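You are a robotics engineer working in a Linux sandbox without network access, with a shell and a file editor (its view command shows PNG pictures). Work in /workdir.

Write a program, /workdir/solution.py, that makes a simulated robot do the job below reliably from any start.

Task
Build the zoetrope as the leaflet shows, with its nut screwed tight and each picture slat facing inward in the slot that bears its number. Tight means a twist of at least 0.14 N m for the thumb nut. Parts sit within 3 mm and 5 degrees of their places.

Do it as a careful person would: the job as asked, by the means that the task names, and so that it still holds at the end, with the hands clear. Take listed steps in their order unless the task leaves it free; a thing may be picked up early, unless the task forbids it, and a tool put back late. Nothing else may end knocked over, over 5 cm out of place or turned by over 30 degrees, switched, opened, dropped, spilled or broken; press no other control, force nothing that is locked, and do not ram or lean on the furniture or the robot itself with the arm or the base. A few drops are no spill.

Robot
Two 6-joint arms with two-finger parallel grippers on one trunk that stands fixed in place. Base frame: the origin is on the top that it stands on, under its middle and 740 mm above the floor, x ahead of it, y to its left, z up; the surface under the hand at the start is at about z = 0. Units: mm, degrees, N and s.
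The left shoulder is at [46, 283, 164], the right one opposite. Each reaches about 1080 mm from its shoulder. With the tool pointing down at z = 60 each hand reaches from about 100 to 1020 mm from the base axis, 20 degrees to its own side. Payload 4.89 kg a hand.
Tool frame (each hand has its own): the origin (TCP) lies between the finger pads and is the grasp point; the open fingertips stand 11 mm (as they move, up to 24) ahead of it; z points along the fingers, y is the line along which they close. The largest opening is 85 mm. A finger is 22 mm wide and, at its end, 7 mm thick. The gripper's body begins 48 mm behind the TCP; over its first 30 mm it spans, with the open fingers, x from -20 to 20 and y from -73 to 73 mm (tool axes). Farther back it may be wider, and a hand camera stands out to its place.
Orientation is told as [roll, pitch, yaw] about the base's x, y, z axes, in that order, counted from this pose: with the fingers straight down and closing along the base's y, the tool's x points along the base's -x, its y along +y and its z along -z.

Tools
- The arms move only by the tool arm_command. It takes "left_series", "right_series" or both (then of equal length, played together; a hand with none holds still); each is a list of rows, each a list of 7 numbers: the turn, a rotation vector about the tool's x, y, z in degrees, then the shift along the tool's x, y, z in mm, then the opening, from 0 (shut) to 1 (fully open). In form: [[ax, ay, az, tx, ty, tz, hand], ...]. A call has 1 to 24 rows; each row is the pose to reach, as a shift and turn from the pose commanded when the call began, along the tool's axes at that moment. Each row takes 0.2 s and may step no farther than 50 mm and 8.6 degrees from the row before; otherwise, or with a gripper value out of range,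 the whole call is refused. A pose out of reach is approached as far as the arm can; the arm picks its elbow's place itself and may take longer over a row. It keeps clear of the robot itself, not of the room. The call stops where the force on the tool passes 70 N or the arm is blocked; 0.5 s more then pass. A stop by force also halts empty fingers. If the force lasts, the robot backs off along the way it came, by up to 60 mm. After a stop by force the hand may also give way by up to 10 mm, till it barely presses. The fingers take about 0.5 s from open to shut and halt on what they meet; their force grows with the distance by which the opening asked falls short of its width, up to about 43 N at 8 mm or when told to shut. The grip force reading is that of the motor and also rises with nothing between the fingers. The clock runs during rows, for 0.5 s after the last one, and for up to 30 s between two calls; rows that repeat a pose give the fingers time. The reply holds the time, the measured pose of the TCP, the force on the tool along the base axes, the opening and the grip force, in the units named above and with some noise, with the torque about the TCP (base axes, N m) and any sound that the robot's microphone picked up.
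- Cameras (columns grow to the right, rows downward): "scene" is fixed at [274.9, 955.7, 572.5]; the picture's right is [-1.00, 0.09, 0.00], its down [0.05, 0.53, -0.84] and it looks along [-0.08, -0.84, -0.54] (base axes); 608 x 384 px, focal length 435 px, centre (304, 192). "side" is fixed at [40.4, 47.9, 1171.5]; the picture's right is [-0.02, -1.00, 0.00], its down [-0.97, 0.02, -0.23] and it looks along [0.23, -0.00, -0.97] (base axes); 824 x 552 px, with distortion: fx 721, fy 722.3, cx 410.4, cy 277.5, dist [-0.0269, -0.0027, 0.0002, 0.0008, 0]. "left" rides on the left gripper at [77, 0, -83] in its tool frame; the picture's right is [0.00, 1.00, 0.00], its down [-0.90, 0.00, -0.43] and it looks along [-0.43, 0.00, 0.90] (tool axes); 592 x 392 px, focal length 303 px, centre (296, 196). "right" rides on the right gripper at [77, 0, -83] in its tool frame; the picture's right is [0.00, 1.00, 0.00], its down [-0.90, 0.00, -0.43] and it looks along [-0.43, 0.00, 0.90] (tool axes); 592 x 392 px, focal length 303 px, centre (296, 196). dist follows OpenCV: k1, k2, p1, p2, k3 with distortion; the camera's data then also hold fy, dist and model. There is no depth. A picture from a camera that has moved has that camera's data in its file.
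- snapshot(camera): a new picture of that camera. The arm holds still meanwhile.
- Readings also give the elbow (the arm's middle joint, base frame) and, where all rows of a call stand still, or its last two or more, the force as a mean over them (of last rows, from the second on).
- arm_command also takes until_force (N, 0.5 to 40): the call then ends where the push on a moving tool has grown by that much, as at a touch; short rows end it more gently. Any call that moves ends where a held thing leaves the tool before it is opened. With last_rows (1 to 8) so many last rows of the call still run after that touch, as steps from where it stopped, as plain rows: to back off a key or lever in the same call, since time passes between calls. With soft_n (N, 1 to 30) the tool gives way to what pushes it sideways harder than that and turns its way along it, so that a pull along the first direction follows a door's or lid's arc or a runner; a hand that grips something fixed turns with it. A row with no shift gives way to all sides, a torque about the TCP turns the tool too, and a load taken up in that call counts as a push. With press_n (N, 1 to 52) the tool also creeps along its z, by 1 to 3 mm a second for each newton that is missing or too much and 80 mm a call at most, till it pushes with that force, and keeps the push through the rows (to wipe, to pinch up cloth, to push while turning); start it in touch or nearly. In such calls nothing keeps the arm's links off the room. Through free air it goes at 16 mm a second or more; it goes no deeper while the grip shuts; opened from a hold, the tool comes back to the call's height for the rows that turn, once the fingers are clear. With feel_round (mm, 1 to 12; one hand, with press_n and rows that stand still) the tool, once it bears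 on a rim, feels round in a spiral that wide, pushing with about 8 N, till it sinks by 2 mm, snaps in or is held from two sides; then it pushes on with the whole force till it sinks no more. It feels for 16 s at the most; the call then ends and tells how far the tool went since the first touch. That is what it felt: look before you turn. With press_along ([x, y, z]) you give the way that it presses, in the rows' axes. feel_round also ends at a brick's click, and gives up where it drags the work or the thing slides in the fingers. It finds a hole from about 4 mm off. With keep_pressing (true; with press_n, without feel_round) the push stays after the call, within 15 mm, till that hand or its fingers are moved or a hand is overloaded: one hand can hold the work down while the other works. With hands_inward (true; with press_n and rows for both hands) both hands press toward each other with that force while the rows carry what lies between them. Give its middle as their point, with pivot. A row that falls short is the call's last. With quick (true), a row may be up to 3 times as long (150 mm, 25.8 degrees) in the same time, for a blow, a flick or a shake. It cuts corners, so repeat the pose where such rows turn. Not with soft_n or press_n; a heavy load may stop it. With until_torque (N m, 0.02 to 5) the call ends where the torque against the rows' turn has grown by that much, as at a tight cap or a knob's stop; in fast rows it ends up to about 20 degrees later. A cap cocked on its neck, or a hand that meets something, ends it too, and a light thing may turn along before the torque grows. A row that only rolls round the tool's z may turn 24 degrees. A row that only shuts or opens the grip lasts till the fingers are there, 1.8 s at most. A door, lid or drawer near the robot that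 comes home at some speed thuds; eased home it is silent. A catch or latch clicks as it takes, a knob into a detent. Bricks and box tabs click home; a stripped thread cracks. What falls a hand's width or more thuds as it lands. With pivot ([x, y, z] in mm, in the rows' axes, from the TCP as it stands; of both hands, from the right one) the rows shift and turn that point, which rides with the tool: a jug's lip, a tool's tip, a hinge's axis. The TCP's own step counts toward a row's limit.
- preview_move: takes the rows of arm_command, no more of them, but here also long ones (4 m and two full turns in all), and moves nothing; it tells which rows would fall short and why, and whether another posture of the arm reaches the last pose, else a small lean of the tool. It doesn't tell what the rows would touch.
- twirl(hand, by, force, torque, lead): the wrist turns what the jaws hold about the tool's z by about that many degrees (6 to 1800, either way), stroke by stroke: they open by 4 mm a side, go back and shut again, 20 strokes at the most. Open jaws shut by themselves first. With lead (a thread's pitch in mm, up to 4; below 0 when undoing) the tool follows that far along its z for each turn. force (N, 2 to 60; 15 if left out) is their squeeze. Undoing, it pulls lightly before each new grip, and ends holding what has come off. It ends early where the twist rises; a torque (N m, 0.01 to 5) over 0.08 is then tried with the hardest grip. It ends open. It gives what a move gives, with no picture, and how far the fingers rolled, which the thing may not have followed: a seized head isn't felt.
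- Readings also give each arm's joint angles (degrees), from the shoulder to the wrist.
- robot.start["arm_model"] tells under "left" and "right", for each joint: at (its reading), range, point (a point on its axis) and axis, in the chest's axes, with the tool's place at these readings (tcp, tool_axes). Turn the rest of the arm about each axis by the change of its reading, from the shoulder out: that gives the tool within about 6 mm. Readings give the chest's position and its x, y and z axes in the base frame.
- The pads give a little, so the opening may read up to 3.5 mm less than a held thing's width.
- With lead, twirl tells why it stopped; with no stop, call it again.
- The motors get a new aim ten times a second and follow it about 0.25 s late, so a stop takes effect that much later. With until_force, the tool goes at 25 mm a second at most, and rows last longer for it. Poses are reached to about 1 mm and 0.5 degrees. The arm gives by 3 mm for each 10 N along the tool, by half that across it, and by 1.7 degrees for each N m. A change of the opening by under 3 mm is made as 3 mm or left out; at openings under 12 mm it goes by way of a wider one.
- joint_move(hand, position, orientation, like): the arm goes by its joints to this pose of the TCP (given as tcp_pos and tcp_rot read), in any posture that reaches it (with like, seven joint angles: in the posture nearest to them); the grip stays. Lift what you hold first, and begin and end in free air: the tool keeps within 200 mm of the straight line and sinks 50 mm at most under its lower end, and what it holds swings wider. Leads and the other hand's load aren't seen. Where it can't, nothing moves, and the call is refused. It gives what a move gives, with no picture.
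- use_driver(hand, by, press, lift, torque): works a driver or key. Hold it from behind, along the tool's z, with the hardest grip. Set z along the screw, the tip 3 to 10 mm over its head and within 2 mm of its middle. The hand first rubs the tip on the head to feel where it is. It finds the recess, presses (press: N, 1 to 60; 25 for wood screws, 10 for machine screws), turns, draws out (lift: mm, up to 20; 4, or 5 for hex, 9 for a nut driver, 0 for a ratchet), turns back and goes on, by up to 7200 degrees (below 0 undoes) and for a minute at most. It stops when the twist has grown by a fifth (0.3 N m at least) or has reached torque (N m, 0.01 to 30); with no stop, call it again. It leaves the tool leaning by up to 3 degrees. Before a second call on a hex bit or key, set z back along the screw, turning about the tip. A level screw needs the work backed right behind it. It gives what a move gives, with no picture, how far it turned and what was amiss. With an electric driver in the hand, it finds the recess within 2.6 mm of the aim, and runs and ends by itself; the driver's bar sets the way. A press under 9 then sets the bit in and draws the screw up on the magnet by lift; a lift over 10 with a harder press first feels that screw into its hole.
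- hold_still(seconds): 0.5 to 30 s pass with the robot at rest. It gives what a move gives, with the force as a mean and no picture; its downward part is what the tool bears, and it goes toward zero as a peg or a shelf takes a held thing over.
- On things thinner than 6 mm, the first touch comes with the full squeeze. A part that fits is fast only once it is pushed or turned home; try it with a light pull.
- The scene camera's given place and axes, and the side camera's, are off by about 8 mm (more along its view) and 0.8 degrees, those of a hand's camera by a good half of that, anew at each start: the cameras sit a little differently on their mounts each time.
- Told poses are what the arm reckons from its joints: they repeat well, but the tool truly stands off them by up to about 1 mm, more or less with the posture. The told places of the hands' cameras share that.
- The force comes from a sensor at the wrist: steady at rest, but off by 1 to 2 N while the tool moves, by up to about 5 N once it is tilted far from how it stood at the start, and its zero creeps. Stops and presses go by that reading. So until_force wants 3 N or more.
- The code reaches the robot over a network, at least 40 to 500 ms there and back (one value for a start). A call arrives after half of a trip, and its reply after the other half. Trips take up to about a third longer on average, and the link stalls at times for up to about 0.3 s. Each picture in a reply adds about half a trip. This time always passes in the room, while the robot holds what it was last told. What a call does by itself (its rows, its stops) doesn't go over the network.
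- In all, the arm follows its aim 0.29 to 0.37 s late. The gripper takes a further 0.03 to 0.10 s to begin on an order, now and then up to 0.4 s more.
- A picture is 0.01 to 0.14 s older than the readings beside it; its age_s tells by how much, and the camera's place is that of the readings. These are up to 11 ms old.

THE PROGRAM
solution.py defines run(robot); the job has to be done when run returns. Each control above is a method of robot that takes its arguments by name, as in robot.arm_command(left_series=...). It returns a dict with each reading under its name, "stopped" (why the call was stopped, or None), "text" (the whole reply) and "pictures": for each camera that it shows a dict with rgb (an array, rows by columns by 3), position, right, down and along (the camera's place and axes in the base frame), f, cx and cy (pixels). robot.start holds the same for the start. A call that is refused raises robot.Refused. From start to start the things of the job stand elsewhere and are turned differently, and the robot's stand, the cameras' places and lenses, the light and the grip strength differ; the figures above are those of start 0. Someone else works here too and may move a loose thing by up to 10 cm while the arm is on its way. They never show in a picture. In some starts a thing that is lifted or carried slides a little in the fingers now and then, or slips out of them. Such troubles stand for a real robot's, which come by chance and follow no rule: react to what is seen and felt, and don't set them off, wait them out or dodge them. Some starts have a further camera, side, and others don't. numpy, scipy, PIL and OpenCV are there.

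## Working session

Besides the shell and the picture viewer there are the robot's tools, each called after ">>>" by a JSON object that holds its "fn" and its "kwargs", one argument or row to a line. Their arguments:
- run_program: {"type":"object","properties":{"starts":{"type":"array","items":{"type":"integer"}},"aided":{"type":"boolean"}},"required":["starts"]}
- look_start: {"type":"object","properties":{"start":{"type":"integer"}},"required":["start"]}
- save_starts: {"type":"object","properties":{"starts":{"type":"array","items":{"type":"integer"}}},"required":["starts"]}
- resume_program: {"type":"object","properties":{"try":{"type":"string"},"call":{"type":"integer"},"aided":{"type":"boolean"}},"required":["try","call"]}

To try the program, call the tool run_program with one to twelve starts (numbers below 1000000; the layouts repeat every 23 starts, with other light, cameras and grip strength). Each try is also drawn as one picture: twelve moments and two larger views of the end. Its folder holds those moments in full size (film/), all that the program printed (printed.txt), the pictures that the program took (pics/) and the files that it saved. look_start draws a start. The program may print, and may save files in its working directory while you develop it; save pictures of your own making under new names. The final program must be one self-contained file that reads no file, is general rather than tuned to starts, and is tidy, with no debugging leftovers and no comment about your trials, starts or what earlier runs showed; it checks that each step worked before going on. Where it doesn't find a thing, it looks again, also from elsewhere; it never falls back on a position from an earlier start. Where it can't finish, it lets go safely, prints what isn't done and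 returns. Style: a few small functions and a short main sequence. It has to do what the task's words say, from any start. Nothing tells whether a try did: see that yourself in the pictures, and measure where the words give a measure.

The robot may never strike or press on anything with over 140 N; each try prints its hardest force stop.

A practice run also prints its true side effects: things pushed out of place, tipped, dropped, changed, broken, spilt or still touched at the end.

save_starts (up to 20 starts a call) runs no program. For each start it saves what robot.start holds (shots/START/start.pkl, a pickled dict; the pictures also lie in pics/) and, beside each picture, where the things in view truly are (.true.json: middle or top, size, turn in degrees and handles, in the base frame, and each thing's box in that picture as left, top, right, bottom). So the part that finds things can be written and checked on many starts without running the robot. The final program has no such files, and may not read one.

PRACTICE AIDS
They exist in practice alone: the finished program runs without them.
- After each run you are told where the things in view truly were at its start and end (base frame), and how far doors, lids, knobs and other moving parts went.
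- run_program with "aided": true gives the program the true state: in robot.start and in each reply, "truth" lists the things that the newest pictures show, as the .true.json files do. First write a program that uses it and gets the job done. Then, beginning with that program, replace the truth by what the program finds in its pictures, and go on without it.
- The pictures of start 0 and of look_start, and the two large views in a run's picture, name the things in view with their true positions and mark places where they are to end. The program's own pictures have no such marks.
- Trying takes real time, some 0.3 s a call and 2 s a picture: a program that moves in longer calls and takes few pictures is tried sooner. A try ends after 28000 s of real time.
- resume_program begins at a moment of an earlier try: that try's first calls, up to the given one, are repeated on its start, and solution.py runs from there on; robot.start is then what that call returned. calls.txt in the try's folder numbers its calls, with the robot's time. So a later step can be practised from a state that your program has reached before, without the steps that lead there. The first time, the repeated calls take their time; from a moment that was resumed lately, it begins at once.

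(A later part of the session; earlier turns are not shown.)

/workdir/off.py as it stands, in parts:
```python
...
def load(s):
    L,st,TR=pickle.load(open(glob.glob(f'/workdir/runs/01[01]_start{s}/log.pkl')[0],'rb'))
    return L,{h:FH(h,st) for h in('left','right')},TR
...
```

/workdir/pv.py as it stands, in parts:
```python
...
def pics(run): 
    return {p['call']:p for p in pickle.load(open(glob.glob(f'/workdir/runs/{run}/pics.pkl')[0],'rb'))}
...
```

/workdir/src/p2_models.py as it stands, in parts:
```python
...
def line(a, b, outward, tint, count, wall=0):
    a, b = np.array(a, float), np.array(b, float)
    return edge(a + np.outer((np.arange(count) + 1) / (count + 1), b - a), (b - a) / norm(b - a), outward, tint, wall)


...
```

```bash
cd /workdir; sed -n 330,600p src/p6*
```

```text
    _, grasp = plan_grasp(bench, number, [taker], slat, bench.things["drum"] @ slot(number))
    bench.go(taker, taker.pose_for(slat @ frame(-60 if face_up else -90, 0, 125) @ grasp))
    return (slat, grasp) if shows_band([bench.look(taker).unscreened()], slat, number) else None


def hand_over(bench, giver, number, face_up):
    taker = bench.other(giver)
    offered = offer(bench, giver, number, face_up)
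    if not offered:
        giver.grip = giver.grip @ frame(yaw=180)
        offered = offer(bench, giver, number, face_up)
    if not offered:
        raise Trouble(f"slat {number} doesn't show in the fingers")
    slat, grasp = offered
    taker.move(*(taker.pose_for(slat @ frame(z=z) @ grasp) for z in (110, 42)))
    taker.feel(taker.pose_for(slat @ grasp), 5)
    close_on(taker, number, slat, grasp)
    giver.release(60)
    del bench.things["stray"]
    bench.missing = None
    giver.move(giver.pose_for(giver.tool() @ frame(z=-60)))
    bench.park(giver)


def rescue(bench, number):
    """One hand picks the fallen slat up by its long edges, and the other takes it from there by its top."""
    if bench.holder("stray"):
        bench.park(bench.other(bench.holder("stray")))
        set_down(bench, bench.holder("stray"))
    face_up = find_stray(bench, number)
    near = bench.nearest_hands("stray")[0]
    if room_to_pinch(bench, near, bench.things["stray"]) < 4:
        drag_out(bench, near)
        face_up = find_stray(bench, number)
    giver, grasp = plan_grasp(bench, "stray", bench.nearest_hands("stray"), bench.things["stray"])
    hand_over(bench, pick_up(bench, giver, "stray", grasp), number, face_up)


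# ---------------------------------------------------------------- the leaflet's steps

def thread_on(bench, hand, seat, turn):
    """Lowers the collar or the drum over the spindle until it rests on its seat, and lets go."""
    target = on_spindle(bench, seat) @ turn
    lower(hand, target, SPINDLE_TIP - seat, ROUND_PROBES, 5)
    if not hand.feel(raised(hand.pose(), -4), 5) and not hand.feel(raised(hand.pose(), -8), 5):
        raise Trouble(f"the {hand.load} finds no seat")
    return target


def mount_collar(bench):
    hand = take(bench, "collar", [bench.left, bench.right])
    turn = bring(bench, hand, on_spindle(bench, COLLAR_SEAT), 65)
    confirm(bench, hand, "foot")
    target = thread_on(bench, hand, COLLAR_SEAT, turn)
    confirm(bench, hand, "foot")
    if apart(target, on_spindle(bench, COLLAR_SEAT)) > 4:
        raise Trouble("the collar is beside the spindle")
    build_in(bench, hand, on_spindle(bench, COLLAR_SEAT), 70)


def hold_nut(bench):
    """Gets the nut into the right hand, square to the fingers."""
    for _ in range(3):
        hand = take(bench, "nut", [hand for hand in (bench.right, bench.left) if not hand.load])
        if hand is bench.right and abs(hand.grip[2, 2]) > .995:
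            return hand
        set_down(bench, hand)
    raise Trouble("the nut can't be taken squarely")


def mount_drum(bench):
    bench.inspect(bench.nearest_hands("drum", ["nut"])[0], "foot", above(150, 0))
    hand = take(bench, "drum", [bench.left])
    turn = bring(bench, hand, on_spindle(bench, DRUM_SEAT), 55)
    check_grip(hand, bench.look(hand))
    build_in(bench, hand, thread_on(bench, hand, DRUM_SEAT, turn), 70)


def start_nut(bench):
    """Sets the nut on the spindle's tip so that it has found the thread."""
    hand = hold_nut(bench)
    turn = bring(bench, hand, on_spindle(bench, NUT_START), 25)
    confirm(bench, hand, "drum")
    for x, y in ROUND_PROBES[:7]:
        pose = hand.pose_for(on_spindle(bench, NUT_START) @ turn @ frame(x, y) @ inv(hand.grip))
        hand.move(raised(pose, 14))
        if not hand.feel(raised(pose, -6), 4):
            raise Trouble("the nut misses the spindle")
        felt = hand.stay(press_n=8, feel_round=3)
        note("nut felt", (x, y), hand.pose() - pose)
        if "two sides" in str(felt):
            hand.load = None
            bench.put("nut", hand.tool() @ hand.grip)
            return bench.built.append("nut")
        hand.move(raised(hand.pose(), 10))
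        confirm(bench, hand, "drum")
    raise Trouble("the nut doesn't find the thread")


def tighten_nut(bench):
    hand = bench.right
    start = hand.pose_for(bench.things["nut"] @ inv(hand.grip))
    if hand.pose()[2] > start[2] + 5:
        hand.set_gap(GRIPS["nut"].opening)
        reach_for(bench, hand, "nut", start)
    for _ in range(7):
        stopped = hand.call("twirl", hand=hand.side, by=720, lead=1.25, force=20, torque=.2)
        note("twirl", hand.pose() - start, stopped)
        if "torque asked for" in str(stopped) and abs(hand.readings["fingers rolled"]) < 20:
            hand.set_gap(GRIPS["nut"].opening)
            return hand.move(raised(hand.pose(), 50))
    raise Trouble("the nut doesn't get tight")


def tune_cameras(bench):
    for hand in bench.hands:
        calibrate(bench, hand, "drum", 180)


def set_slat(bench, number):
    if bench.missing:
        rescue(bench, number)
    hand = take(bench, number, targets=[bench.things["drum"] @ slot(number)])
    bench.travel(hand, raised(hand.pose_for(bench.things["drum"] @ slot(number) @ inv(hand.grip)), SLOT_DEPTH + 25))
    confirm(bench, hand, "drum")
    target = bench.things["drum"] @ slot(number)
    try:
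        lower(hand, target, SLOT_DEPTH, SLOT_PROBES, 3)
    except Trouble:
        if hand.load:  # it may have turned in the fingers, and is best taken anew
            set_down(bench, hand)
        raise
    build_in(bench, hand, target)


def overhead_views(bench, hand):
    """Two pictures straight down the drum's axis, between the open fingers."""
    hand.gap, views = 85, []
    for turn in (-45, 45):
        eye = on_spindle(bench, 345)
        yaw = hand.heading(eye @ DOWN) + turn
        tools = [eye @ frame(yaw=yaw + more, pitch=25) @ DOWN @ frame(*-CAMERA[:3, 3]) for more in (0, 20, -20, 180)]
        views.append(bench.look_from(hand, [hand.pose_for(tool) for tool in tools]))
    return views


def seen_leans(view, slat, number):
    """The leans (degrees outward) at which the slat's band has an edge in the picture."""
    edges = band_edge(against_cream(number), 20)
    fits = [fit([view], edges, slat @ frame(pitch=lean), [0, 0, 0, 0, 5, 0], 4) for lean in (-4, -2, 0, 2, 4)]
    return [np.degrees((inv(slat) @ found)[0, 2]) for found, support in fits if support > .6]


def slat_leans(bench, views):
    """Checks that each slat shows its picture in its own slot; tells by how many degrees each leans outward."""
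    seen = {number: [] for number in range(1, 13)}
    for view in views:
        bench.measure(view, "drum", 9)
        for number in seen:
            seen[number] += seen_leans(view.unscreened(), bench.things[number], number)
    for number in seen:
        if not seen[number]:
            raise Trouble(f"slat {number} doesn't show in its slot")
    note("leans", [min(leans) for leans in seen.values()])
    return {number: min(leans) for number, leans in seen.items()}  # any greater one is the band's upper edge


def push_upright(bench, number, side):
    """Eases a slat's top back with one finger's pad; side is 1 if it leans outward and -1 if inward."""
    hand, grasp = plan_grasp(bench, number, bench.nearest_hands("drum"), bench.things[number])
    hand.gap = 30
    top = bench.things[number] @ frame(z=22)
    reach_for(bench, hand, number, hand.pose_for(top @ grasp))
    play = (hand.read("finger_gap") - GRIPS["slat"].width) / 2
    near, upright, clear = (hand.pose_for(top @ frame(side * (room - play)) @ grasp) for room in (9, .3, 4))
    hand.move(near)
    hand.move(upright, upright, upright, step=1.5)
    note("push", number, side, side * (inv(top) @ hand.tool() @ inv(grasp))[0, 3] + play, hand.side)
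    hand.move(clear, raised(clear, 30))


def straighten_slats(bench):
    """A slat can tip in the play of its slot, and then stands in the hoop's way. Returns those that still lean."""
    for done in range(12):
        leans = slat_leans(bench, overhead_views(bench, bench.nearest_hands("drum")[0]))
        leaning = [number for number, lean in leans.items() if not -1.8 < lean < 1.1]
        if max(leans.values()) < 1.1 and len(leaning) <= done // 2 or done == 11:
            return leaning
        for number in leaning:
            push_upright(bench, number, np.sign(leans[number]))


def mount_hoop(bench):
    if bench.things["hoop"][2, 3] > DRUM_SEAT:
        take(bench, "hoop")
    leaning = straighten_slats(bench)
    hand = take(bench, "hoop")
    turn = bring(bench, hand, on_spindle(bench, HOOP_SEAT), 35, leaning)
    check_grip(hand, confirm(bench, hand, "drum"))
    grip, seat = hand.grip, on_spindle(bench, HOOP_SEAT) @ turn
    pose = hand.pose_for(seat @ inv(grip))
    hand.move(raised(pose, 22))
    hand.feel(pose, 3, step=1.2)
    check_grip(hand, bench.look(hand))
    note("hoop", hand.tool() @ hand.grip, seat)
    if apart(hand.tool() @ hand.grip, seat) > 4 or tilt_of(inv(grip) @ hand.grip) > 3:
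        raise Trouble("the hoop doesn't go over the slats")
    let_go(bench, hand, seat)
    see_hoop(bench, overhead_views(bench, hand))


def see_hoop(bench, views):
    """Checks that the hoop sits on the slats; tells how far it lies off their middle."""
    views, seat = [view.unscreened() for view in views], on_spindle(bench, HOOP_SEAT)
    hoop, support = fit(views, EDGES["hoop"], seat, [5, 5, 5, 0, 0, 0], 14)
    note("hoop seen", hoop, seat, support)
    if support < .4 or hoop[2, 3] > HOOP_SEAT + 3.5 or apart(hoop, seat) > 7:
        bench.put("hoop", fit(views, EDGES["hoop"], seat, [5, 5, 5, 0, 3, 3], 20)[0])
        raise Trouble("the hoop doesn't sit on the slats")
    return (hoop - seat)[:2, 3]


def squeeze(bench, number):
    """One finger reaches under the hoop and pushes a slat upright, while the other keeps the hoop in its place."""
    def pose(hand, turn, gap, slack=.5):
        hoop_edge = bench.things[number] @ frame(11 + slack, 0, 99, pitch=-20)
        return hand.pose_for(hoop_edge @ frame(-gap / 2, 0, finger_tip(gap) - 14, turn) @ DOWN)

    options = [(40 * rank + hand.twist(start) / 15, hand, [start], turn) for rank, hand in enumerate(bench.nearest_hands("drum"))
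               for turn in (90, -90) for start in [pose(hand, turn, 42, 6)]]
    hand, (start,), turn = bench.choose(
        options, lambda hand, poses, _: bench.clearance(hand, [poses[0], raised(poses[0], 30)], 42), f"reach slat {number}")
    hand.gap = 42
    reach_for(bench, hand, number, start)
    for gap in np.linspace(34, 18.3, 6):
        hand.gap = gap
        hand.move(pose(hand, turn, gap))
        note("squeeze", number, hand.gap, hand.read("finger_gap"), hand.pose() - pose(hand, turn, hand.gap), hand.read("ft_force"))
    hand.set_gap(40)
    hand.move(raised(hand.pose(), 50))


def true_up(bench):
    """Under the hoop a slat can only lean inward; the hoop itself may lie a little off the middle."""
    for limit in (1.5, 1.5, 2, 2, 2.5, 2.5, 3):
        views = overhead_views(bench, bench.nearest_hands("drum")[0])
        leaning = [number for number, lean in slat_leans(bench, views).items() if lean < -limit]
        shift = see_hoop(bench, views)
        if not leaning and norm(shift) < limit:
            return
        for number in leaning or [max(range(1, 13), key=lambda number: bench.things[number][:2, 0] @ shift)]:
            squeeze(bench, number)
    raise Trouble("the slats don't stay upright")
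```

```bash
cd /workdir; for s in 116 117 118 119 123 126; do echo "== $s"; grep -n -m1 "TROUBLE there is no clear way" -B7 runs/035_start$s/log.txt | cut -c1-210; done
```

```text
== 116
300-673 #329 closed stray 36.0 19.8 [-0.60 1.40 0.50]
301-673 #330 truth-in-hand stray [-0.07 0.60 -1.01] tilt 90 0.45 at [421.9 283.2 24.0] gap 36.0
302-673 #330 pic closed
303-675 #332 truth-in-hand stray [-0.27 0.59 -0.81] tilt 90 0.45 at [421.7 283.2 79.2] gap 36.0
304-675 #332 pic lifted
305-675 #333 truth-in-hand stray [-0.27 0.59 -0.81] tilt 90 0.45 at [421.7 283.2 79.2] gap 36.0
306-675 #334 truth-in-hand stray [-0.27 0.59 -0.81] tilt 90 0.45 at [421.7 283.2 79.2] gap 36.0
307:675 #334 TROUBLE there is no clear way for the left hand [0 0]
== 117
338-934 #413 closed stray 36.0 30.7 [0.80 -0.60 -0.20]
339-934 #414 truth-in-hand stray [1.15 0.04 -0.74] tilt 90 0.63 at [143.9 217.8 25.1] gap 36.0
340-934 #414 pic closed
341-936 #416 truth-in-hand stray [0.84 0.85 -1.04] tilt 90 0.63 at [143.5 218.6 78.9] gap 36.0
342-936 #416 pic lifted
343-936 #417 truth-in-hand stray [0.84 0.85 -1.04] tilt 90 0.63 at [143.5 218.6 78.9] gap 36.0
344-936 #418 truth-in-hand stray [0.84 0.85 -1.04] tilt 90 0.63 at [143.5 218.6 78.9] gap 36.0
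345:936 #418 TROUBLE there is no clear way for the left hand [0 0]
== 118
192-532 #242 closed stray 36.0 40.6 [-0.90 0.30 3.00]
193-532 #243 truth-in-hand stray [1.44 0.30 -1.11] tilt 80 24.0 at [355.2 372.2 35.6] gap 36.0
194-532 #243 pic closed
195-534 #245 truth-in-hand stray [1.21 0.55 -1.44] tilt 80 24.0 at [354.8 372.0 90.4] gap 36.0
196-534 #245 pic lifted
197-534 #246 truth-in-hand stray [1.21 0.55 -1.44] tilt 80 24.0 at [354.8 372.0 90.4] gap 36.0
198-534 #247 truth-in-hand stray [1.21 0.55 -1.44] tilt 80 24.0 at [354.8 372.0 90.4] gap 36.0
199:534 #247 TROUBLE there is no clear way for the left hand [0 0]
== 119
160-432 #198 closed stray 36.0 21.7 [-1.60 -1.70 0.90]
161-432 #199 truth-in-hand stray [1.48 -0.05 -0.36] tilt 90 2.20 at [360.9 326.0 42.9] gap 36.0
162-432 #199 pic closed
163-434 #201 truth-in-hand stray [1.23 0.05 -0.55] tilt 90 2.10 at [360.7 325.9 97.7] gap 36.0
164-434 #201 pic lifted
165-434 #202 truth-in-hand stray [1.23 0.05 -0.55] tilt 90 2.10 at [360.7 325.9 97.7] gap 36.0
166-434 #203 truth-in-hand stray [1.23 0.05 -0.55] tilt 90 2.10 at [360.7 325.9 97.7] gap 36.0
167:434 #203 TROUBLE there is no clear way for the left hand [0 0]
== 123
222-579 #266 truth-in-hand!! stray [-1.63 0.92 -1.31] tilt 90 0.85 at [179.5 79.2 23.5] gap 36.0
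223-579 #266 pic closed
224-580 #267 truth-in-hand!! stray [-1.77 0.68 -1.41] tilt 90 0.92 at [179.4 79.4 78.4] gap 36.0
225-580 #268 truth-in-hand!! stray [-1.77 0.68 -1.41] tilt 90 0.92 at [179.4 79.4 78.4] gap 36.0
226-580 #268 pic lifted
227-580 #269 truth-in-hand!! stray [-1.77 -0.32 -1.41] tilt 90 0.92 at [179.4 79.4 78.4] gap 36.0
228-580 #270 truth-in-hand!! stray [-1.77 0.68 -1.41] tilt 90 0.92 at [179.4 79.4 78.4] gap 36.0
229:580 #270 TROUBLE there is no clear way for the left hand [0 0]
== 126
213-573 #282 closed stray 36.1 28.9 [-0.10 -0.60 -0.50]
214-573 #283 truth-in-hand stray [0.72 -0.17 -1.33] tilt 90 0.70 at [348.2 350.1 42.7] gap 36.1
215-573 #283 pic closed
216-574 #285 truth-in-hand stray [0.65 -0.06 -1.53] tilt 90 0.95 at [348.2 350.1 97.5] gap 36.1
217-574 #285 pic lifted
218-574 #286 truth-in-hand stray [0.65 -0.06 -1.53] tilt 90 0.95 at [348.2 350.1 97.5] gap 36.1
219-574 #287 truth-in-hand stray [0.65 -0.06 -1.53] tilt 90 0.95 at [348.2 350.1 97.5] gap 36.1
220:574 #287 TROUBLE there is no clear way for the left hand [0 0]
```

```bash
cd /workdir; cat ob.py st.py pv.py; for s in 115 121 122 120 124 125; do echo "== $s"; grep -n "DROPPED\|TROUBLE\|found stray\|dragged" runs/035_start$s/log.txt | tail -32 | awk '!seen[substr($0, index($0,$3), 40)]++' | cut -c1-230 | tail -8; done
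```

```text
# offline bench from a saved snapshot
from pv import *
G=load_src('p1','p2','p3','p4','p5','p6');G['note']=lambda *a:None
globals().update({k:v for k,v in G.items() if not k.startswith('__')})
class FR:
    def __init__(s,st): s.start=dict(st,pictures={h:dict(position=np.zeros(3)) for h in('left','right')})
    def preview_move(s,**k): return dict(text='every row is in reach')
def obench(p):
    b=Bench(FR(p['state']));b.things.update(p['things']);b.built=list(p.get('built',[]))
    for h in b.hands: h.mount,h.load,h.grip,h.camera_bias=p['hands'][h.side][:4];h.calibrated=True
    b.make_way=lambda h:None
    return b
# offline stray finding: st.py RUN NUMBER calls...
from ob import *
def sviews(run,number,calls):
    P=pics(run);b=obench(P[calls[0]]);b.missing=number
    scr=[placed(m,SOLID[k])[0] for k,m in b.standing() if k=='slat']+placed(b.things['drum'],SOLID['drum'])
    return b,[pview(P[c],scr) for c in calls]
if __name__=='__main__':
    G['note']=lambda *a:print(*[par(x) if isinstance(x,np.ndarray) else x for x in a])
    n=int(sys.argv[2]);b,vs=sviews(sys.argv[1],n,[int(c) for c in sys.argv[3:]])
    t=time.time();r=see_stray(vs,n,vs[0].tool);print(time.time()-t,r[0],par(r[1]),r[2])
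    print([(t['centre'],t['yaw'],t['tilt'],t['size']) for t in vs[-1].p['truth'] if 'slat' in t['name'] and abs(t['centre'][2]-53)>2 and t['centre'][2]<110])
    sheet([draw(v,[(stray_picture(n) if r[2] else STRAY_OUTLINE,r[1])],1.5,True) for v in vs],2)
from off import *
class PH:
    def __init__(s,side,p):
        s.side=side;s.mount,s.load,s.grip,s.camera_bias=p['hands'][side][:4];s.state=p['state'];s.calibrated=True;s.sign=1 if side=='left' else -1
    def read(s,k): return s.state[s.side+'_'+k]
    def tool(s):
        r,p,y=s.read('tcp_rot');return tool_frame([*s.read('tcp_pos'),y,p,r])
def pics(run): 
    return {p['call']:p for p in pickle.load(open(glob.glob(f'/workdir/runs/{run}/pics.pkl')[0],'rb'))}
def pview(p,screens=()):
    pic=dict(p['pic'],rgb=cv2.imdecode(p['pic']['rgb'],1));v=View(PH(p['side'],p),pic,screens);v.rgb=pic['rgb'];v.p=p;v.things=p['things']
    v.truth={t['name'].split()[-1]:t for t in p.get('truth') or []};return v
if __name__=='__main__':
    P=pics(sys.argv[1]);cs=[int(c) for c in sys.argv[2:]] or list(P)
    ims=[]
    for c in cs:
        im=draw(pview(P[c]),[],1);cv2.putText(im,str(c),(5,20),0,.7,(0,255,255),2);ims.append(im)
    sheet(ims,min(len(ims),2 if len(ims)<5 else 3))
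== 115
764:1152 #414 found stray <[479.2 170.3 73.9 -31.4 48.3 -8.37]> False 0.43 TRUE [[[356.0 336.0 30.0] 90.0 105]]
798:1196 #424 found stray <[304.0 324.0 14.0 0.03 1.79 -3.00]> False 0.43 TRUE [[[356.0 336.0 30.0] 90.0 105]]
833:1240 #436 found stray <[358.0 171.6 12.5 90.4 -1.47 -1.20]> True 0.46 TRUE [[[356.0 336.0 30.0] 90.0 105]]
867:1285 #446 found stray <[357.7 171.4 12.8 90.1 -0.73 0.42]> True 0.45 TRUE [[[356.0 336.0 30.0] 90.0 105]]
901:1329 #456 found stray <[304.1 324.0 14.5 0.29 2.86 -1.81]> False 0.42 TRUE [[[356.0 336.0 30.0] 90.0 105]]
936:1374 #468 found stray <[358.4 171.6 11.7 90.8 -2.35 -3.99]> True 0.47 TRUE [[[356.0 336.0 30.0] 90.0 105]]
970:1418 #478 found stray <[357.6 171.6 13.0 89.8 -0.86 0.72]> True 0.45 TRUE [[[356.0 336.0 30.0] 90.0 105]]
1004:1463 #488 found stray <[304.3 324.2 14.1 0.16 2.25 -1.47]> False 0.43 TRUE [[[356.0 336.0 30.0] 90.0 105]]
== 121
749:1067 #393 found stray <[112.4 366.0 16.5 -88.4 -37.2 6.23]> False 0.35 TRUE [[[263.0 256.0 51.0] -89.0 43]]
783:1105 #403 found stray <[402.7 296.3 0.30 -82.2 -2.55 -3.96]> False 0.36 TRUE [[[263.0 256.0 51.0] -89.0 43]]
818:1143 #415 found stray <[268.6 252.1 54.2 -93.3 -46.6 -64.7]> False 0.47 TRUE [[[263.0 256.0 51.0] -89.0 43]]
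852:1184 #425 found stray <[268.9 253.1 45.0 -92.7 -43.6 -60.9]> False 0.35 TRUE [[[263.0 256.0 51.0] -89.0 43]]
886:1225 #435 found stray <[402.9 296.4 -0.38 -81.9 -2.08 -4.20]> False 0.35 TRUE [[[263.0 256.0 51.0] -89.0 43]]
921:1268 #447 found stray <[266.7 252.0 60.9 -92.7 -46.0 -76.6]> False 0.48 TRUE [[[263.0 256.0 51.0] -89.0 43]]
955:1310 #457 found stray <[268.5 252.8 55.2 -93.0 -47.7 -66.6]> False 0.58 TRUE [[[263.0 256.0 51.0] -89.0 43]]
989:1352 #467 found stray <[133.2 362.1 49.7 -49.6 -58.7 -15.2]> False 0.47 TRUE [[[263.0 256.0 51.0] -89.0 43]]
== 122
1018:1134 #433 found stray <[127.8 359.3 47.0 172.8 46.8 -8.34]> False 0.32 TRUE [[[220.0 307.0 37.0] -13.0 90] [[222.0 381.0 31.0] 90.0 106]]
1056:1173 #443 found stray <[215.3 309.3 25.2 86.3 -9.90 -40.5]> False 0.53 TRUE [[[220.0 307.0 37.0] -13.0 90] [[222.0 381.0 31.0] 90.0 106]]
1101:1213 #455 found stray <[360.1 221.8 15.1 90.0 -0.92 0.70]> True 0.45 TRUE [[[220.0 307.0 37.0] -13.0 90] [[222.0 381.0 31.0] 90.0 106]]
1139:1255 #465 found stray <[265.7 373.0 19.3 -179.3 -1.72 -5.53]> False 0.34 TRUE [[[220.0 307.0 37.0] -13.0 90] [[222.0 381.0 31.0] 90.0 106]]
1177:1296 #475 found stray <[210.2 299.6 13.7 106.7 29.4 -37.0]> False 0.49 TRUE [[[220.0 307.0 37.0] -13.0 90] [[222.0 381.0 31.0] 90.0 106]]
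1222:1339 #487 found stray <[360.2 222.0 15.8 88.8 -1.47 3.12]> True 0.46 TRUE [[[220.0 307.0 37.0] -13.0 90] [[222.0 381.0 31.0] 90.0 106]]
1260:1380 #497 found stray <[121.6 355.8 44.2 159.8 49.7 -16.9]> False 0.34 TRUE [[[220.0 307.0 37.0] -13.0 90] [[222.0 381.0 31.0] 90.0 106]]
1298:1423 #507 found stray <[208.3 297.9 10.0 108.3 31.1 -36.2]> False 0.54 TRUE [[[220.0 307.0 37.0] -13.0 90] [[222.0 381.0 31.0] 90.0 106]]
== 120
718:871 #382 found stray <[309.6 -74.7 26.4 93.8 34.5 -50.5]> False 0.27 TRUE [[[316.0 -70.0 51.0] -90.0 44]]
756:903 #392 found stray <[362.6 0.72 6.96 0.29 2.22 1.61]> False 0.55 TRUE [[[316.0 -70.0 51.0] -90.0 44]]
794:936 #402 found stray <[365.9 -1.37 16.4 -0.20 0.21 0.65]> False 0.53 TRUE [[[316.0 -70.0 51.0] -90.0 44]]
832:971 #412 found stray <[264.8 -119.7 7.82 -177.1 -6.99 -21.6]> False 0.44 TRUE [[[316.0 -70.0 51.0] -90.0 44]]
877:1016 #430 found stray <[372.5 -2.33 20.6 -3.66 -16.2 3.06]> False 0.59 TRUE [[[316.0 -70.0 51.0] -90.0 44]]
915:1048 #440 found stray <[362.9 -1.24 14.7 0.51 3.51 -0.23]> False 0.57 TRUE [[[316.0 -70.0 51.0] -90.0 44]]
953:1080 #450 found stray <[362.7 -0.72 15.2 -1.31 -2.84 3.36]> False 0.52 TRUE [[[316.0 -70.0 51.0] -90.0 44]]
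991:1115 #460 found stray <[254.1 -153.6 19.1 -0.03 0.29 -19.5]> False 0.41 TRUE [[[316.0 -70.0 51.0] -90.0 44]]
== 124
646:804 #464 TROUBLE there is no way to take the stray [0 0]
659:816 #473 found stray <[196.0 317.9 14.9 79.6 17.3 -2.53]> True 1.10 TRUE [[[197.0 318.0 17.0] -9.00 108]]
709:843 #503 found stray <[195.9 317.9 15.4 79.5 17.8 -2.17]> True 1.12 TRUE [[[197.0 318.0 17.0] -9.00 108]]
759:870 #533 found stray <[196.1 317.8 15.0 79.6 17.6 -3.22]> True 1.13 TRUE [[[197.0 318.0 17.0] -9.00 108]]
809:898 #563 found stray <[196.0 317.8 15.5 79.5 17.6 -2.71]> True 1.13 TRUE [[[197.0 318.0 17.0] -9.00 108]]
859:924 #593 found stray <[195.8 317.9 15.7 79.5 17.9 -2.66]> True 1.09 TRUE [[[197.0 318.0 17.0] -9.00 108]]
909:952 #623 found stray <[196.0 317.7 14.7 79.6 17.3 -2.70]> True 1.10 TRUE [[[197.0 318.0 17.0] -9.00 108]]
959:979 #653 found stray <[196.0 317.8 15.2 79.5 17.7 -2.56]> True 1.12 TRUE [[[197.0 318.0 17.0] -9.00 108]]
== 125
201:491 #233 TROUBLE there is no way to free the slat [0 0]
211:515 #243 found stray <[484.9 332.5 -0.65 -0.32 -0.46 -0.43]> True 1.10 TRUE [[[484.0 333.0 2.00] -90.0 90]]
222:540 #255 found stray <[485.1 332.7 -0.78 -0.35 -0.64 -0.13]> True 1.09 TRUE [[[484.0 333.0 2.00] -90.0 90]]
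233:565 #267 found stray <[485.2 332.6 -0.69 -0.32 -0.30 -0.77]> True 1.13 TRUE [[[484.0 333.0 2.00] -90.0 90]]
244:590 #279 found stray <[485.2 332.6 -0.78 -0.34 -0.31 -0.76]> True 1.09 TRUE [[[484.0 333.0 2.00] -90.0 90]]
255:614 #291 found stray <[485.2 332.7 -1.02 -0.37 -0.60 0.70]> True 1.10 TRUE [[[484.0 333.0 2.00] -90.0 90]]
266:639 #303 found stray <[485.1 332.5 -0.71 -0.37 -0.71 -0.36]> True 1.07 TRUE [[[484.0 333.0 2.00] -90.0 90]]
277:664 #315 found stray <[485.3 332.6 -0.58 -0.29 -0.53 -0.26]> True 1.14 TRUE [[[484.0 333.0 2.00] -90.0 90]]
```

```bash
cd /workdir; export OMP_NUM_THREADS=1; grep -n "DROPPED" runs/035_start115/log.txt | cut -c1-200 | tail -2; grep -n "found stray" runs/035_start115/log.txt | cut -c1-120 | head -4;  grep -n "found stray" runs/035_start122/log.txt | cut -c1-120 | head -4; grep -n "DROPPED" runs/035_start122/log.txt | cut -c1-240; python3 - <<'E'
from pv import *
for r in ('035_start115','035_start122','035_start121'):
    print(r,list(pics(r))[30:75])
E
```

```text
133:393 #173 DROPPED 10 <[-2.33 -1.34 3.08 2.29 4.20 1.21]> [265.3 280.2] []
174:463 #225 DROPPED 12 <[-2.51 -5.41 5.91 -2.54 3.34 1.63]> [360.2 280.0] [[[356.0 336.0 30.0] 90.0 105]]
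215:483 #244 found stray <[357.7 171.3 11.9 90.0 -0.78 -1.71]> True 0.45 TRUE [[[356.0 336.0 30.0] 90.0 105]]
249:527 #254 found stray <[500.4 158.2 50.8 -26.7 48.8 -16.1]> False 0.53 TRUE [[[356.0 336.0 30.0] 90.0 105]]
283:571 #264 found stray <[344.1 259.6 69.7 42.8 73.4 39.6]> True 0.45 TRUE [[[356.0 336.0 30.0] 90.0 105]]
318:612 #276 found stray <[502.9 157.2 48.8 -27.0 49.7 -14.4]> False 0.48 TRUE [[[356.0 336.0 30.0] 90.0 105]]
375:530 #263 found stray <[360.2 222.1 16.9 89.0 -1.38 2.31]> True 0.43 TRUE [[[220.0 307.0 37.0] -13.0 90] [[222.0 381.
413:569 #273 found stray <[117.6 356.3 38.9 158.3 49.9 -14.5]> False 0.37 TRUE [[[220.0 307.0 37.0] -13.0 90] [[222.0 38
451:608 #283 found stray <[215.6 309.5 25.4 -93.9 10.1 41.0]> False 0.51 TRUE [[[220.0 307.0 37.0] -13.0 90] [[222.0 381
496:647 #295 found stray <[360.2 221.9 16.1 89.4 -1.16 1.64]> True 0.44 TRUE [[[220.0 307.0 37.0] -13.0 90] [[222.0 381.
328:509 #244 DROPPED 2 <[0.51 -5.53 4.08 -1.56 -0.03 5.66]> [219.8 265.8] [[[220.0 307.0 37.0] -13.0 90] [[222.0 381.0 31.0] 90.0 106]]
035_start115 [118, 132, 135, 138, 141, 144, 148, 151, 154, 157, 160, 165, 174, 175, 180, 185, 187, 189, 198, 203, 205, 207, 217, 226, 227, 232, 233, 234, 238, 241, 244, 248, 251, 254, 258, 261, 264, 265, 266, 270, 273, 276, 280, 283, 286]
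035_start122 [128, 131, 134, 137, 140, 144, 147, 150, 153, 156, 161, 166, 168, 171, 181, 186, 188, 190, 200, 205, 207, 209, 218, 223, 225, 227, 236, 245, 246, 251, 252, 253, 257, 260, 263, 267, 270, 273, 277, 280, 283, 284, 285, 289, 292]
035_start121 [122, 126, 130, 135, 137, 140, 149, 163, 166, 169, 172, 175, 179, 182, 185, 188, 191, 196, 205, 206, 211, 212, 213, 217, 220, 223, 227, 230, 233, 237, 240, 243, 244, 245, 249, 252, 255, 259, 262, 265, 269, 272, 275, 276, 277]
```

```bash
cd /workdir; export OMP_NUM_THREADS=1; python3 pv.py 035_start115 232 238 241 244; cp v/a.png v/b.png; python3 pv.py 035_start122 251 257 260 263
```

```text
(no output)
```

View /workdir/v/b.png

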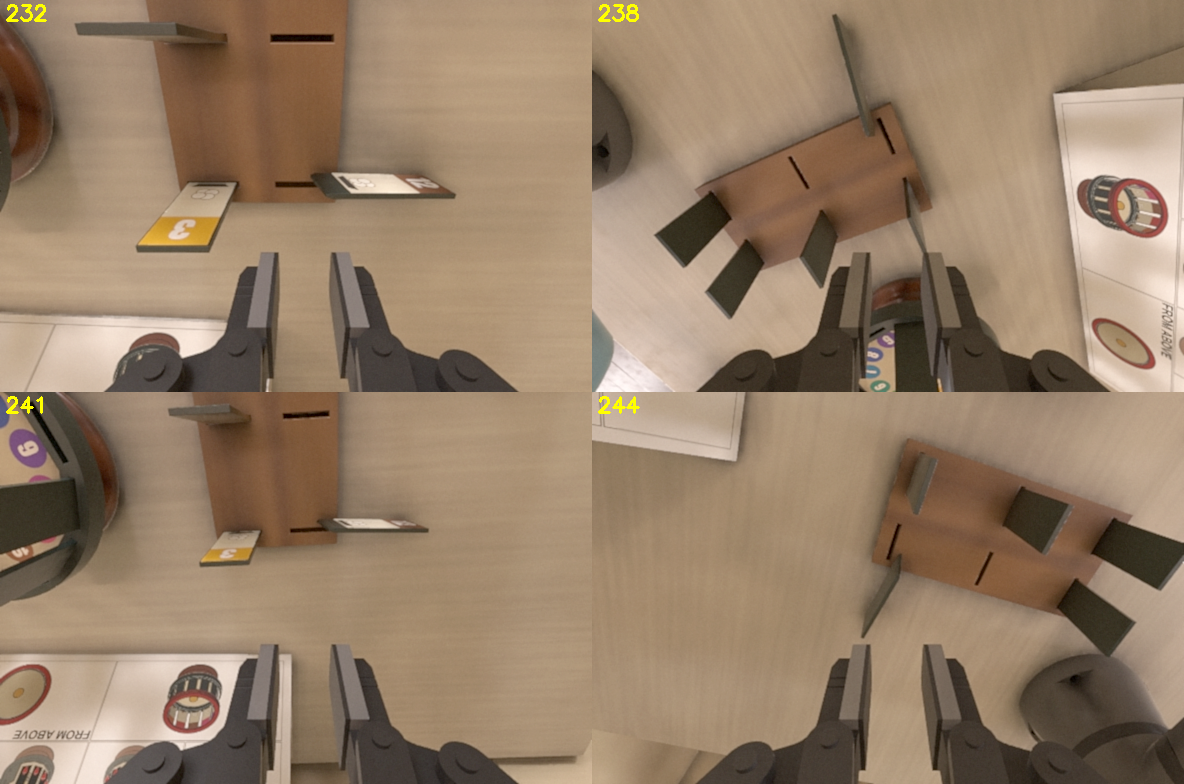

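View /workdir/v/a.png

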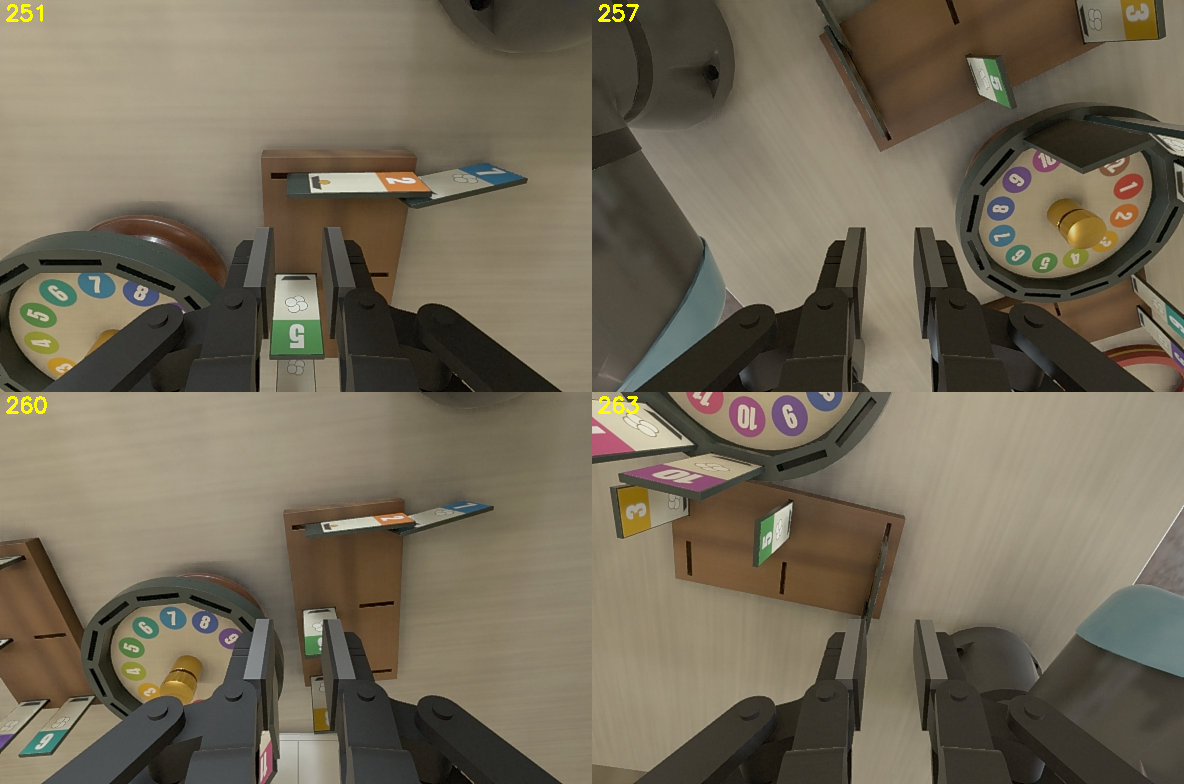

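```bash
cd /workdir; sed -n '/found stray/,$p' runs/035_start124/log.txt | grep -n -m1 -B12 "no way to take" | cut -c1-230; python3 - <<'E'
import json,glob
seen=set()
for f in sorted(glob.glob('shots/*/pics/*side*.true.json')+glob.glob('shots/*/pics/*scene*.true.json')):
    s=f.split('/')[1]
    if s in seen: continue
    d=json.load(open(f)); d=d if isinstance(d,list) else d.get('things',d)
    for t in d:
        if 'leaf' in t['name']:
            seen.add(s);print(s,{k:v for k,v in t.items() if k not in('box','name')})
E
```

```text
170-789 #456 preview left hand would fall short: row 5 (row 5: the arm would meet the robot's body; short by 28.0 mm and 0.0 degrees; no clear posture reaches the last pose from here; it does with the tool turned by [3.0,
171-789 #456 unreachable left [[193.2 303.1 42.0 -100.3 12.9 0.12]]
172-803 #457 reply arm_command [head pan, tilt: [8.8, 65.5]]
173-804 #458 reply arm_command [head pan, tilt: [8.8, 65.5]]
174-804 #459 preview right hand would fall short: row 2, 3 (row 2: the arm would meet the other arm; short by 53.0 mm and 6.0 degrees; another posture of the arm reaches the last pose)
175-804 #459 unreachable right [[197.0 323.6 32.8 79.6 17.1 -0.13]]
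176-804 #460 preview right hand would fall short: row 2, 3 (row 2: the arm would meet the other arm; short by 61.0 mm and 7.0 degrees; no clear posture reaches the last pose from here; it does with the tool turned by [2.0
177-804 #460 unreachable right [[194.9 312.3 36.3 79.6 17.1 -0.13]]
178-804 #461 preview right hand would fall short: row 2, 3 (row 2: the arm would meet the other arm; short by 6.0 mm and 1.0 degrees; another posture of the arm reaches the last pose)
179-804 #461 unreachable right [[199.0 334.9 29.3 79.6 17.1 -0.13]]
180-804 #462 preview right hand would fall short: row 2, 3 (row 2: the arm would meet the other arm; short by 27.0 mm and 3.0 degrees; no clear posture reaches the last pose from here; it does with the tool turned by [12.
181-804 #462 unreachable right [[195.9 318.1 36.7 79.6 32.1 -0.14]]
182:804 #464 TROUBLE there is no way to take the stray [0 0]
```

```bash
cd /workdir; ls shots | tr '\n' ' '; f=$(ls shots/0/pics/*.true.json | head -1); python3 -c "
import json;d=json.load(open('$f'));print(type(d));d=d if isinstance(d,list) else d['things'];print(sorted({t['name'] for t in d}))"; grep -n "found stray" runs/035_start125/log.txt | head -1 | cut -c1-60; python3 pv.py 035_start125 237 240 243
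```

```text
0 1 10 11 2 3 4 5 6 69 7 70 71 72 73 74 75 76 77 78 79 8 80 9 92 93 94 95 96 97 98 99 <class 'dict'>
['picture slat', 'red hoop', 'slotted drum', 'steel collar', 'zoetrope foot']
200:491 #231 found stray <[485.1 332.5 -0.03 -0.38 -1.26 -1.
```

View /workdir/v/a.png

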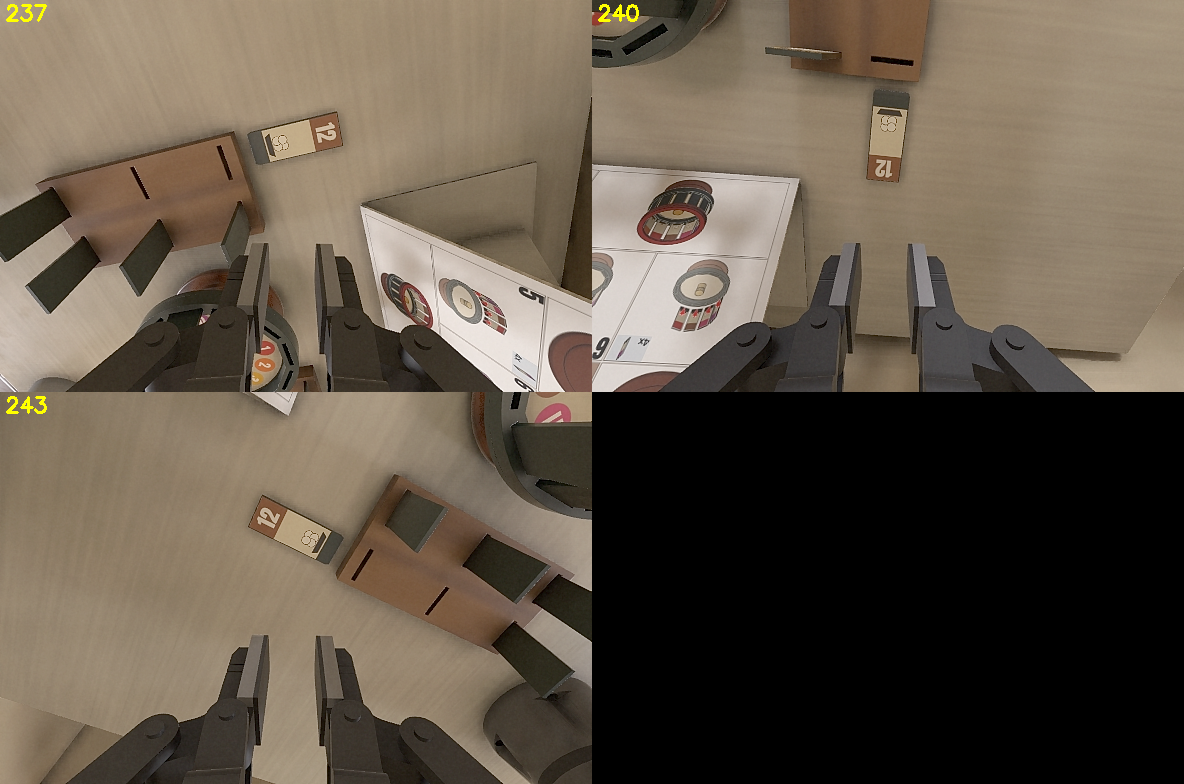

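```bash
cd /workdir; export OMP_NUM_THREADS=1; cat > lf.py <<'E'
import pickle,glob,numpy as np,cv2,json
ims=[]
for s in range(12):
    st=pickle.load(open(f'shots/{s}/start.pkl','rb'))
    p=st['pictures']['scene']
    d=json.load(open(glob.glob(f'shots/{s}/pics/*scene*.true.json')[0]))['things']
    sl=np.array([t.get('centre',t.get('middle')) for t in d if 'slat' in t['name']])
    # top-down rectification at z=0
    xs=np.arange(100,760,2.);ys=np.arange(560,-400,-2.)
    X,Y=np.meshgrid(xs[::-1],ys,indexing='ij');P=np.stack([X,Y,0*X],-1)-p['position']
    u=p['f']*(P@p['right'])/(P@p['along'])+p['cx'];v=p['f']*(P@p['down'])/(P@p['along'])+p['cy']
    im=cv2.remap(p['rgb'][...,::-1].copy(),u.astype('f4'),v.astype('f4'),1)
    for x in (450,500,550): cv2.line(im,(0,int((758-x)/2)),(480,int((758-x)/2)),(0,255,0),1)
    for y in (200,300): cv2.line(im,(int((560-y)/2),0),(int((560-y)/2),330),(255,0,0),1)
    cv2.putText(im,f'{s} x{sl[:,0].max():.0f} y{sl[:,1].max():.0f}',(5,20),0,.7,(0,255,255),2);ims.append(im)
cv2.imwrite('v/a.png',np.vstack([np.hstack(ims[k:k+3]) for k in range(0,12,3)]))
E
python3 lf.py
```

```text
(no output)
```

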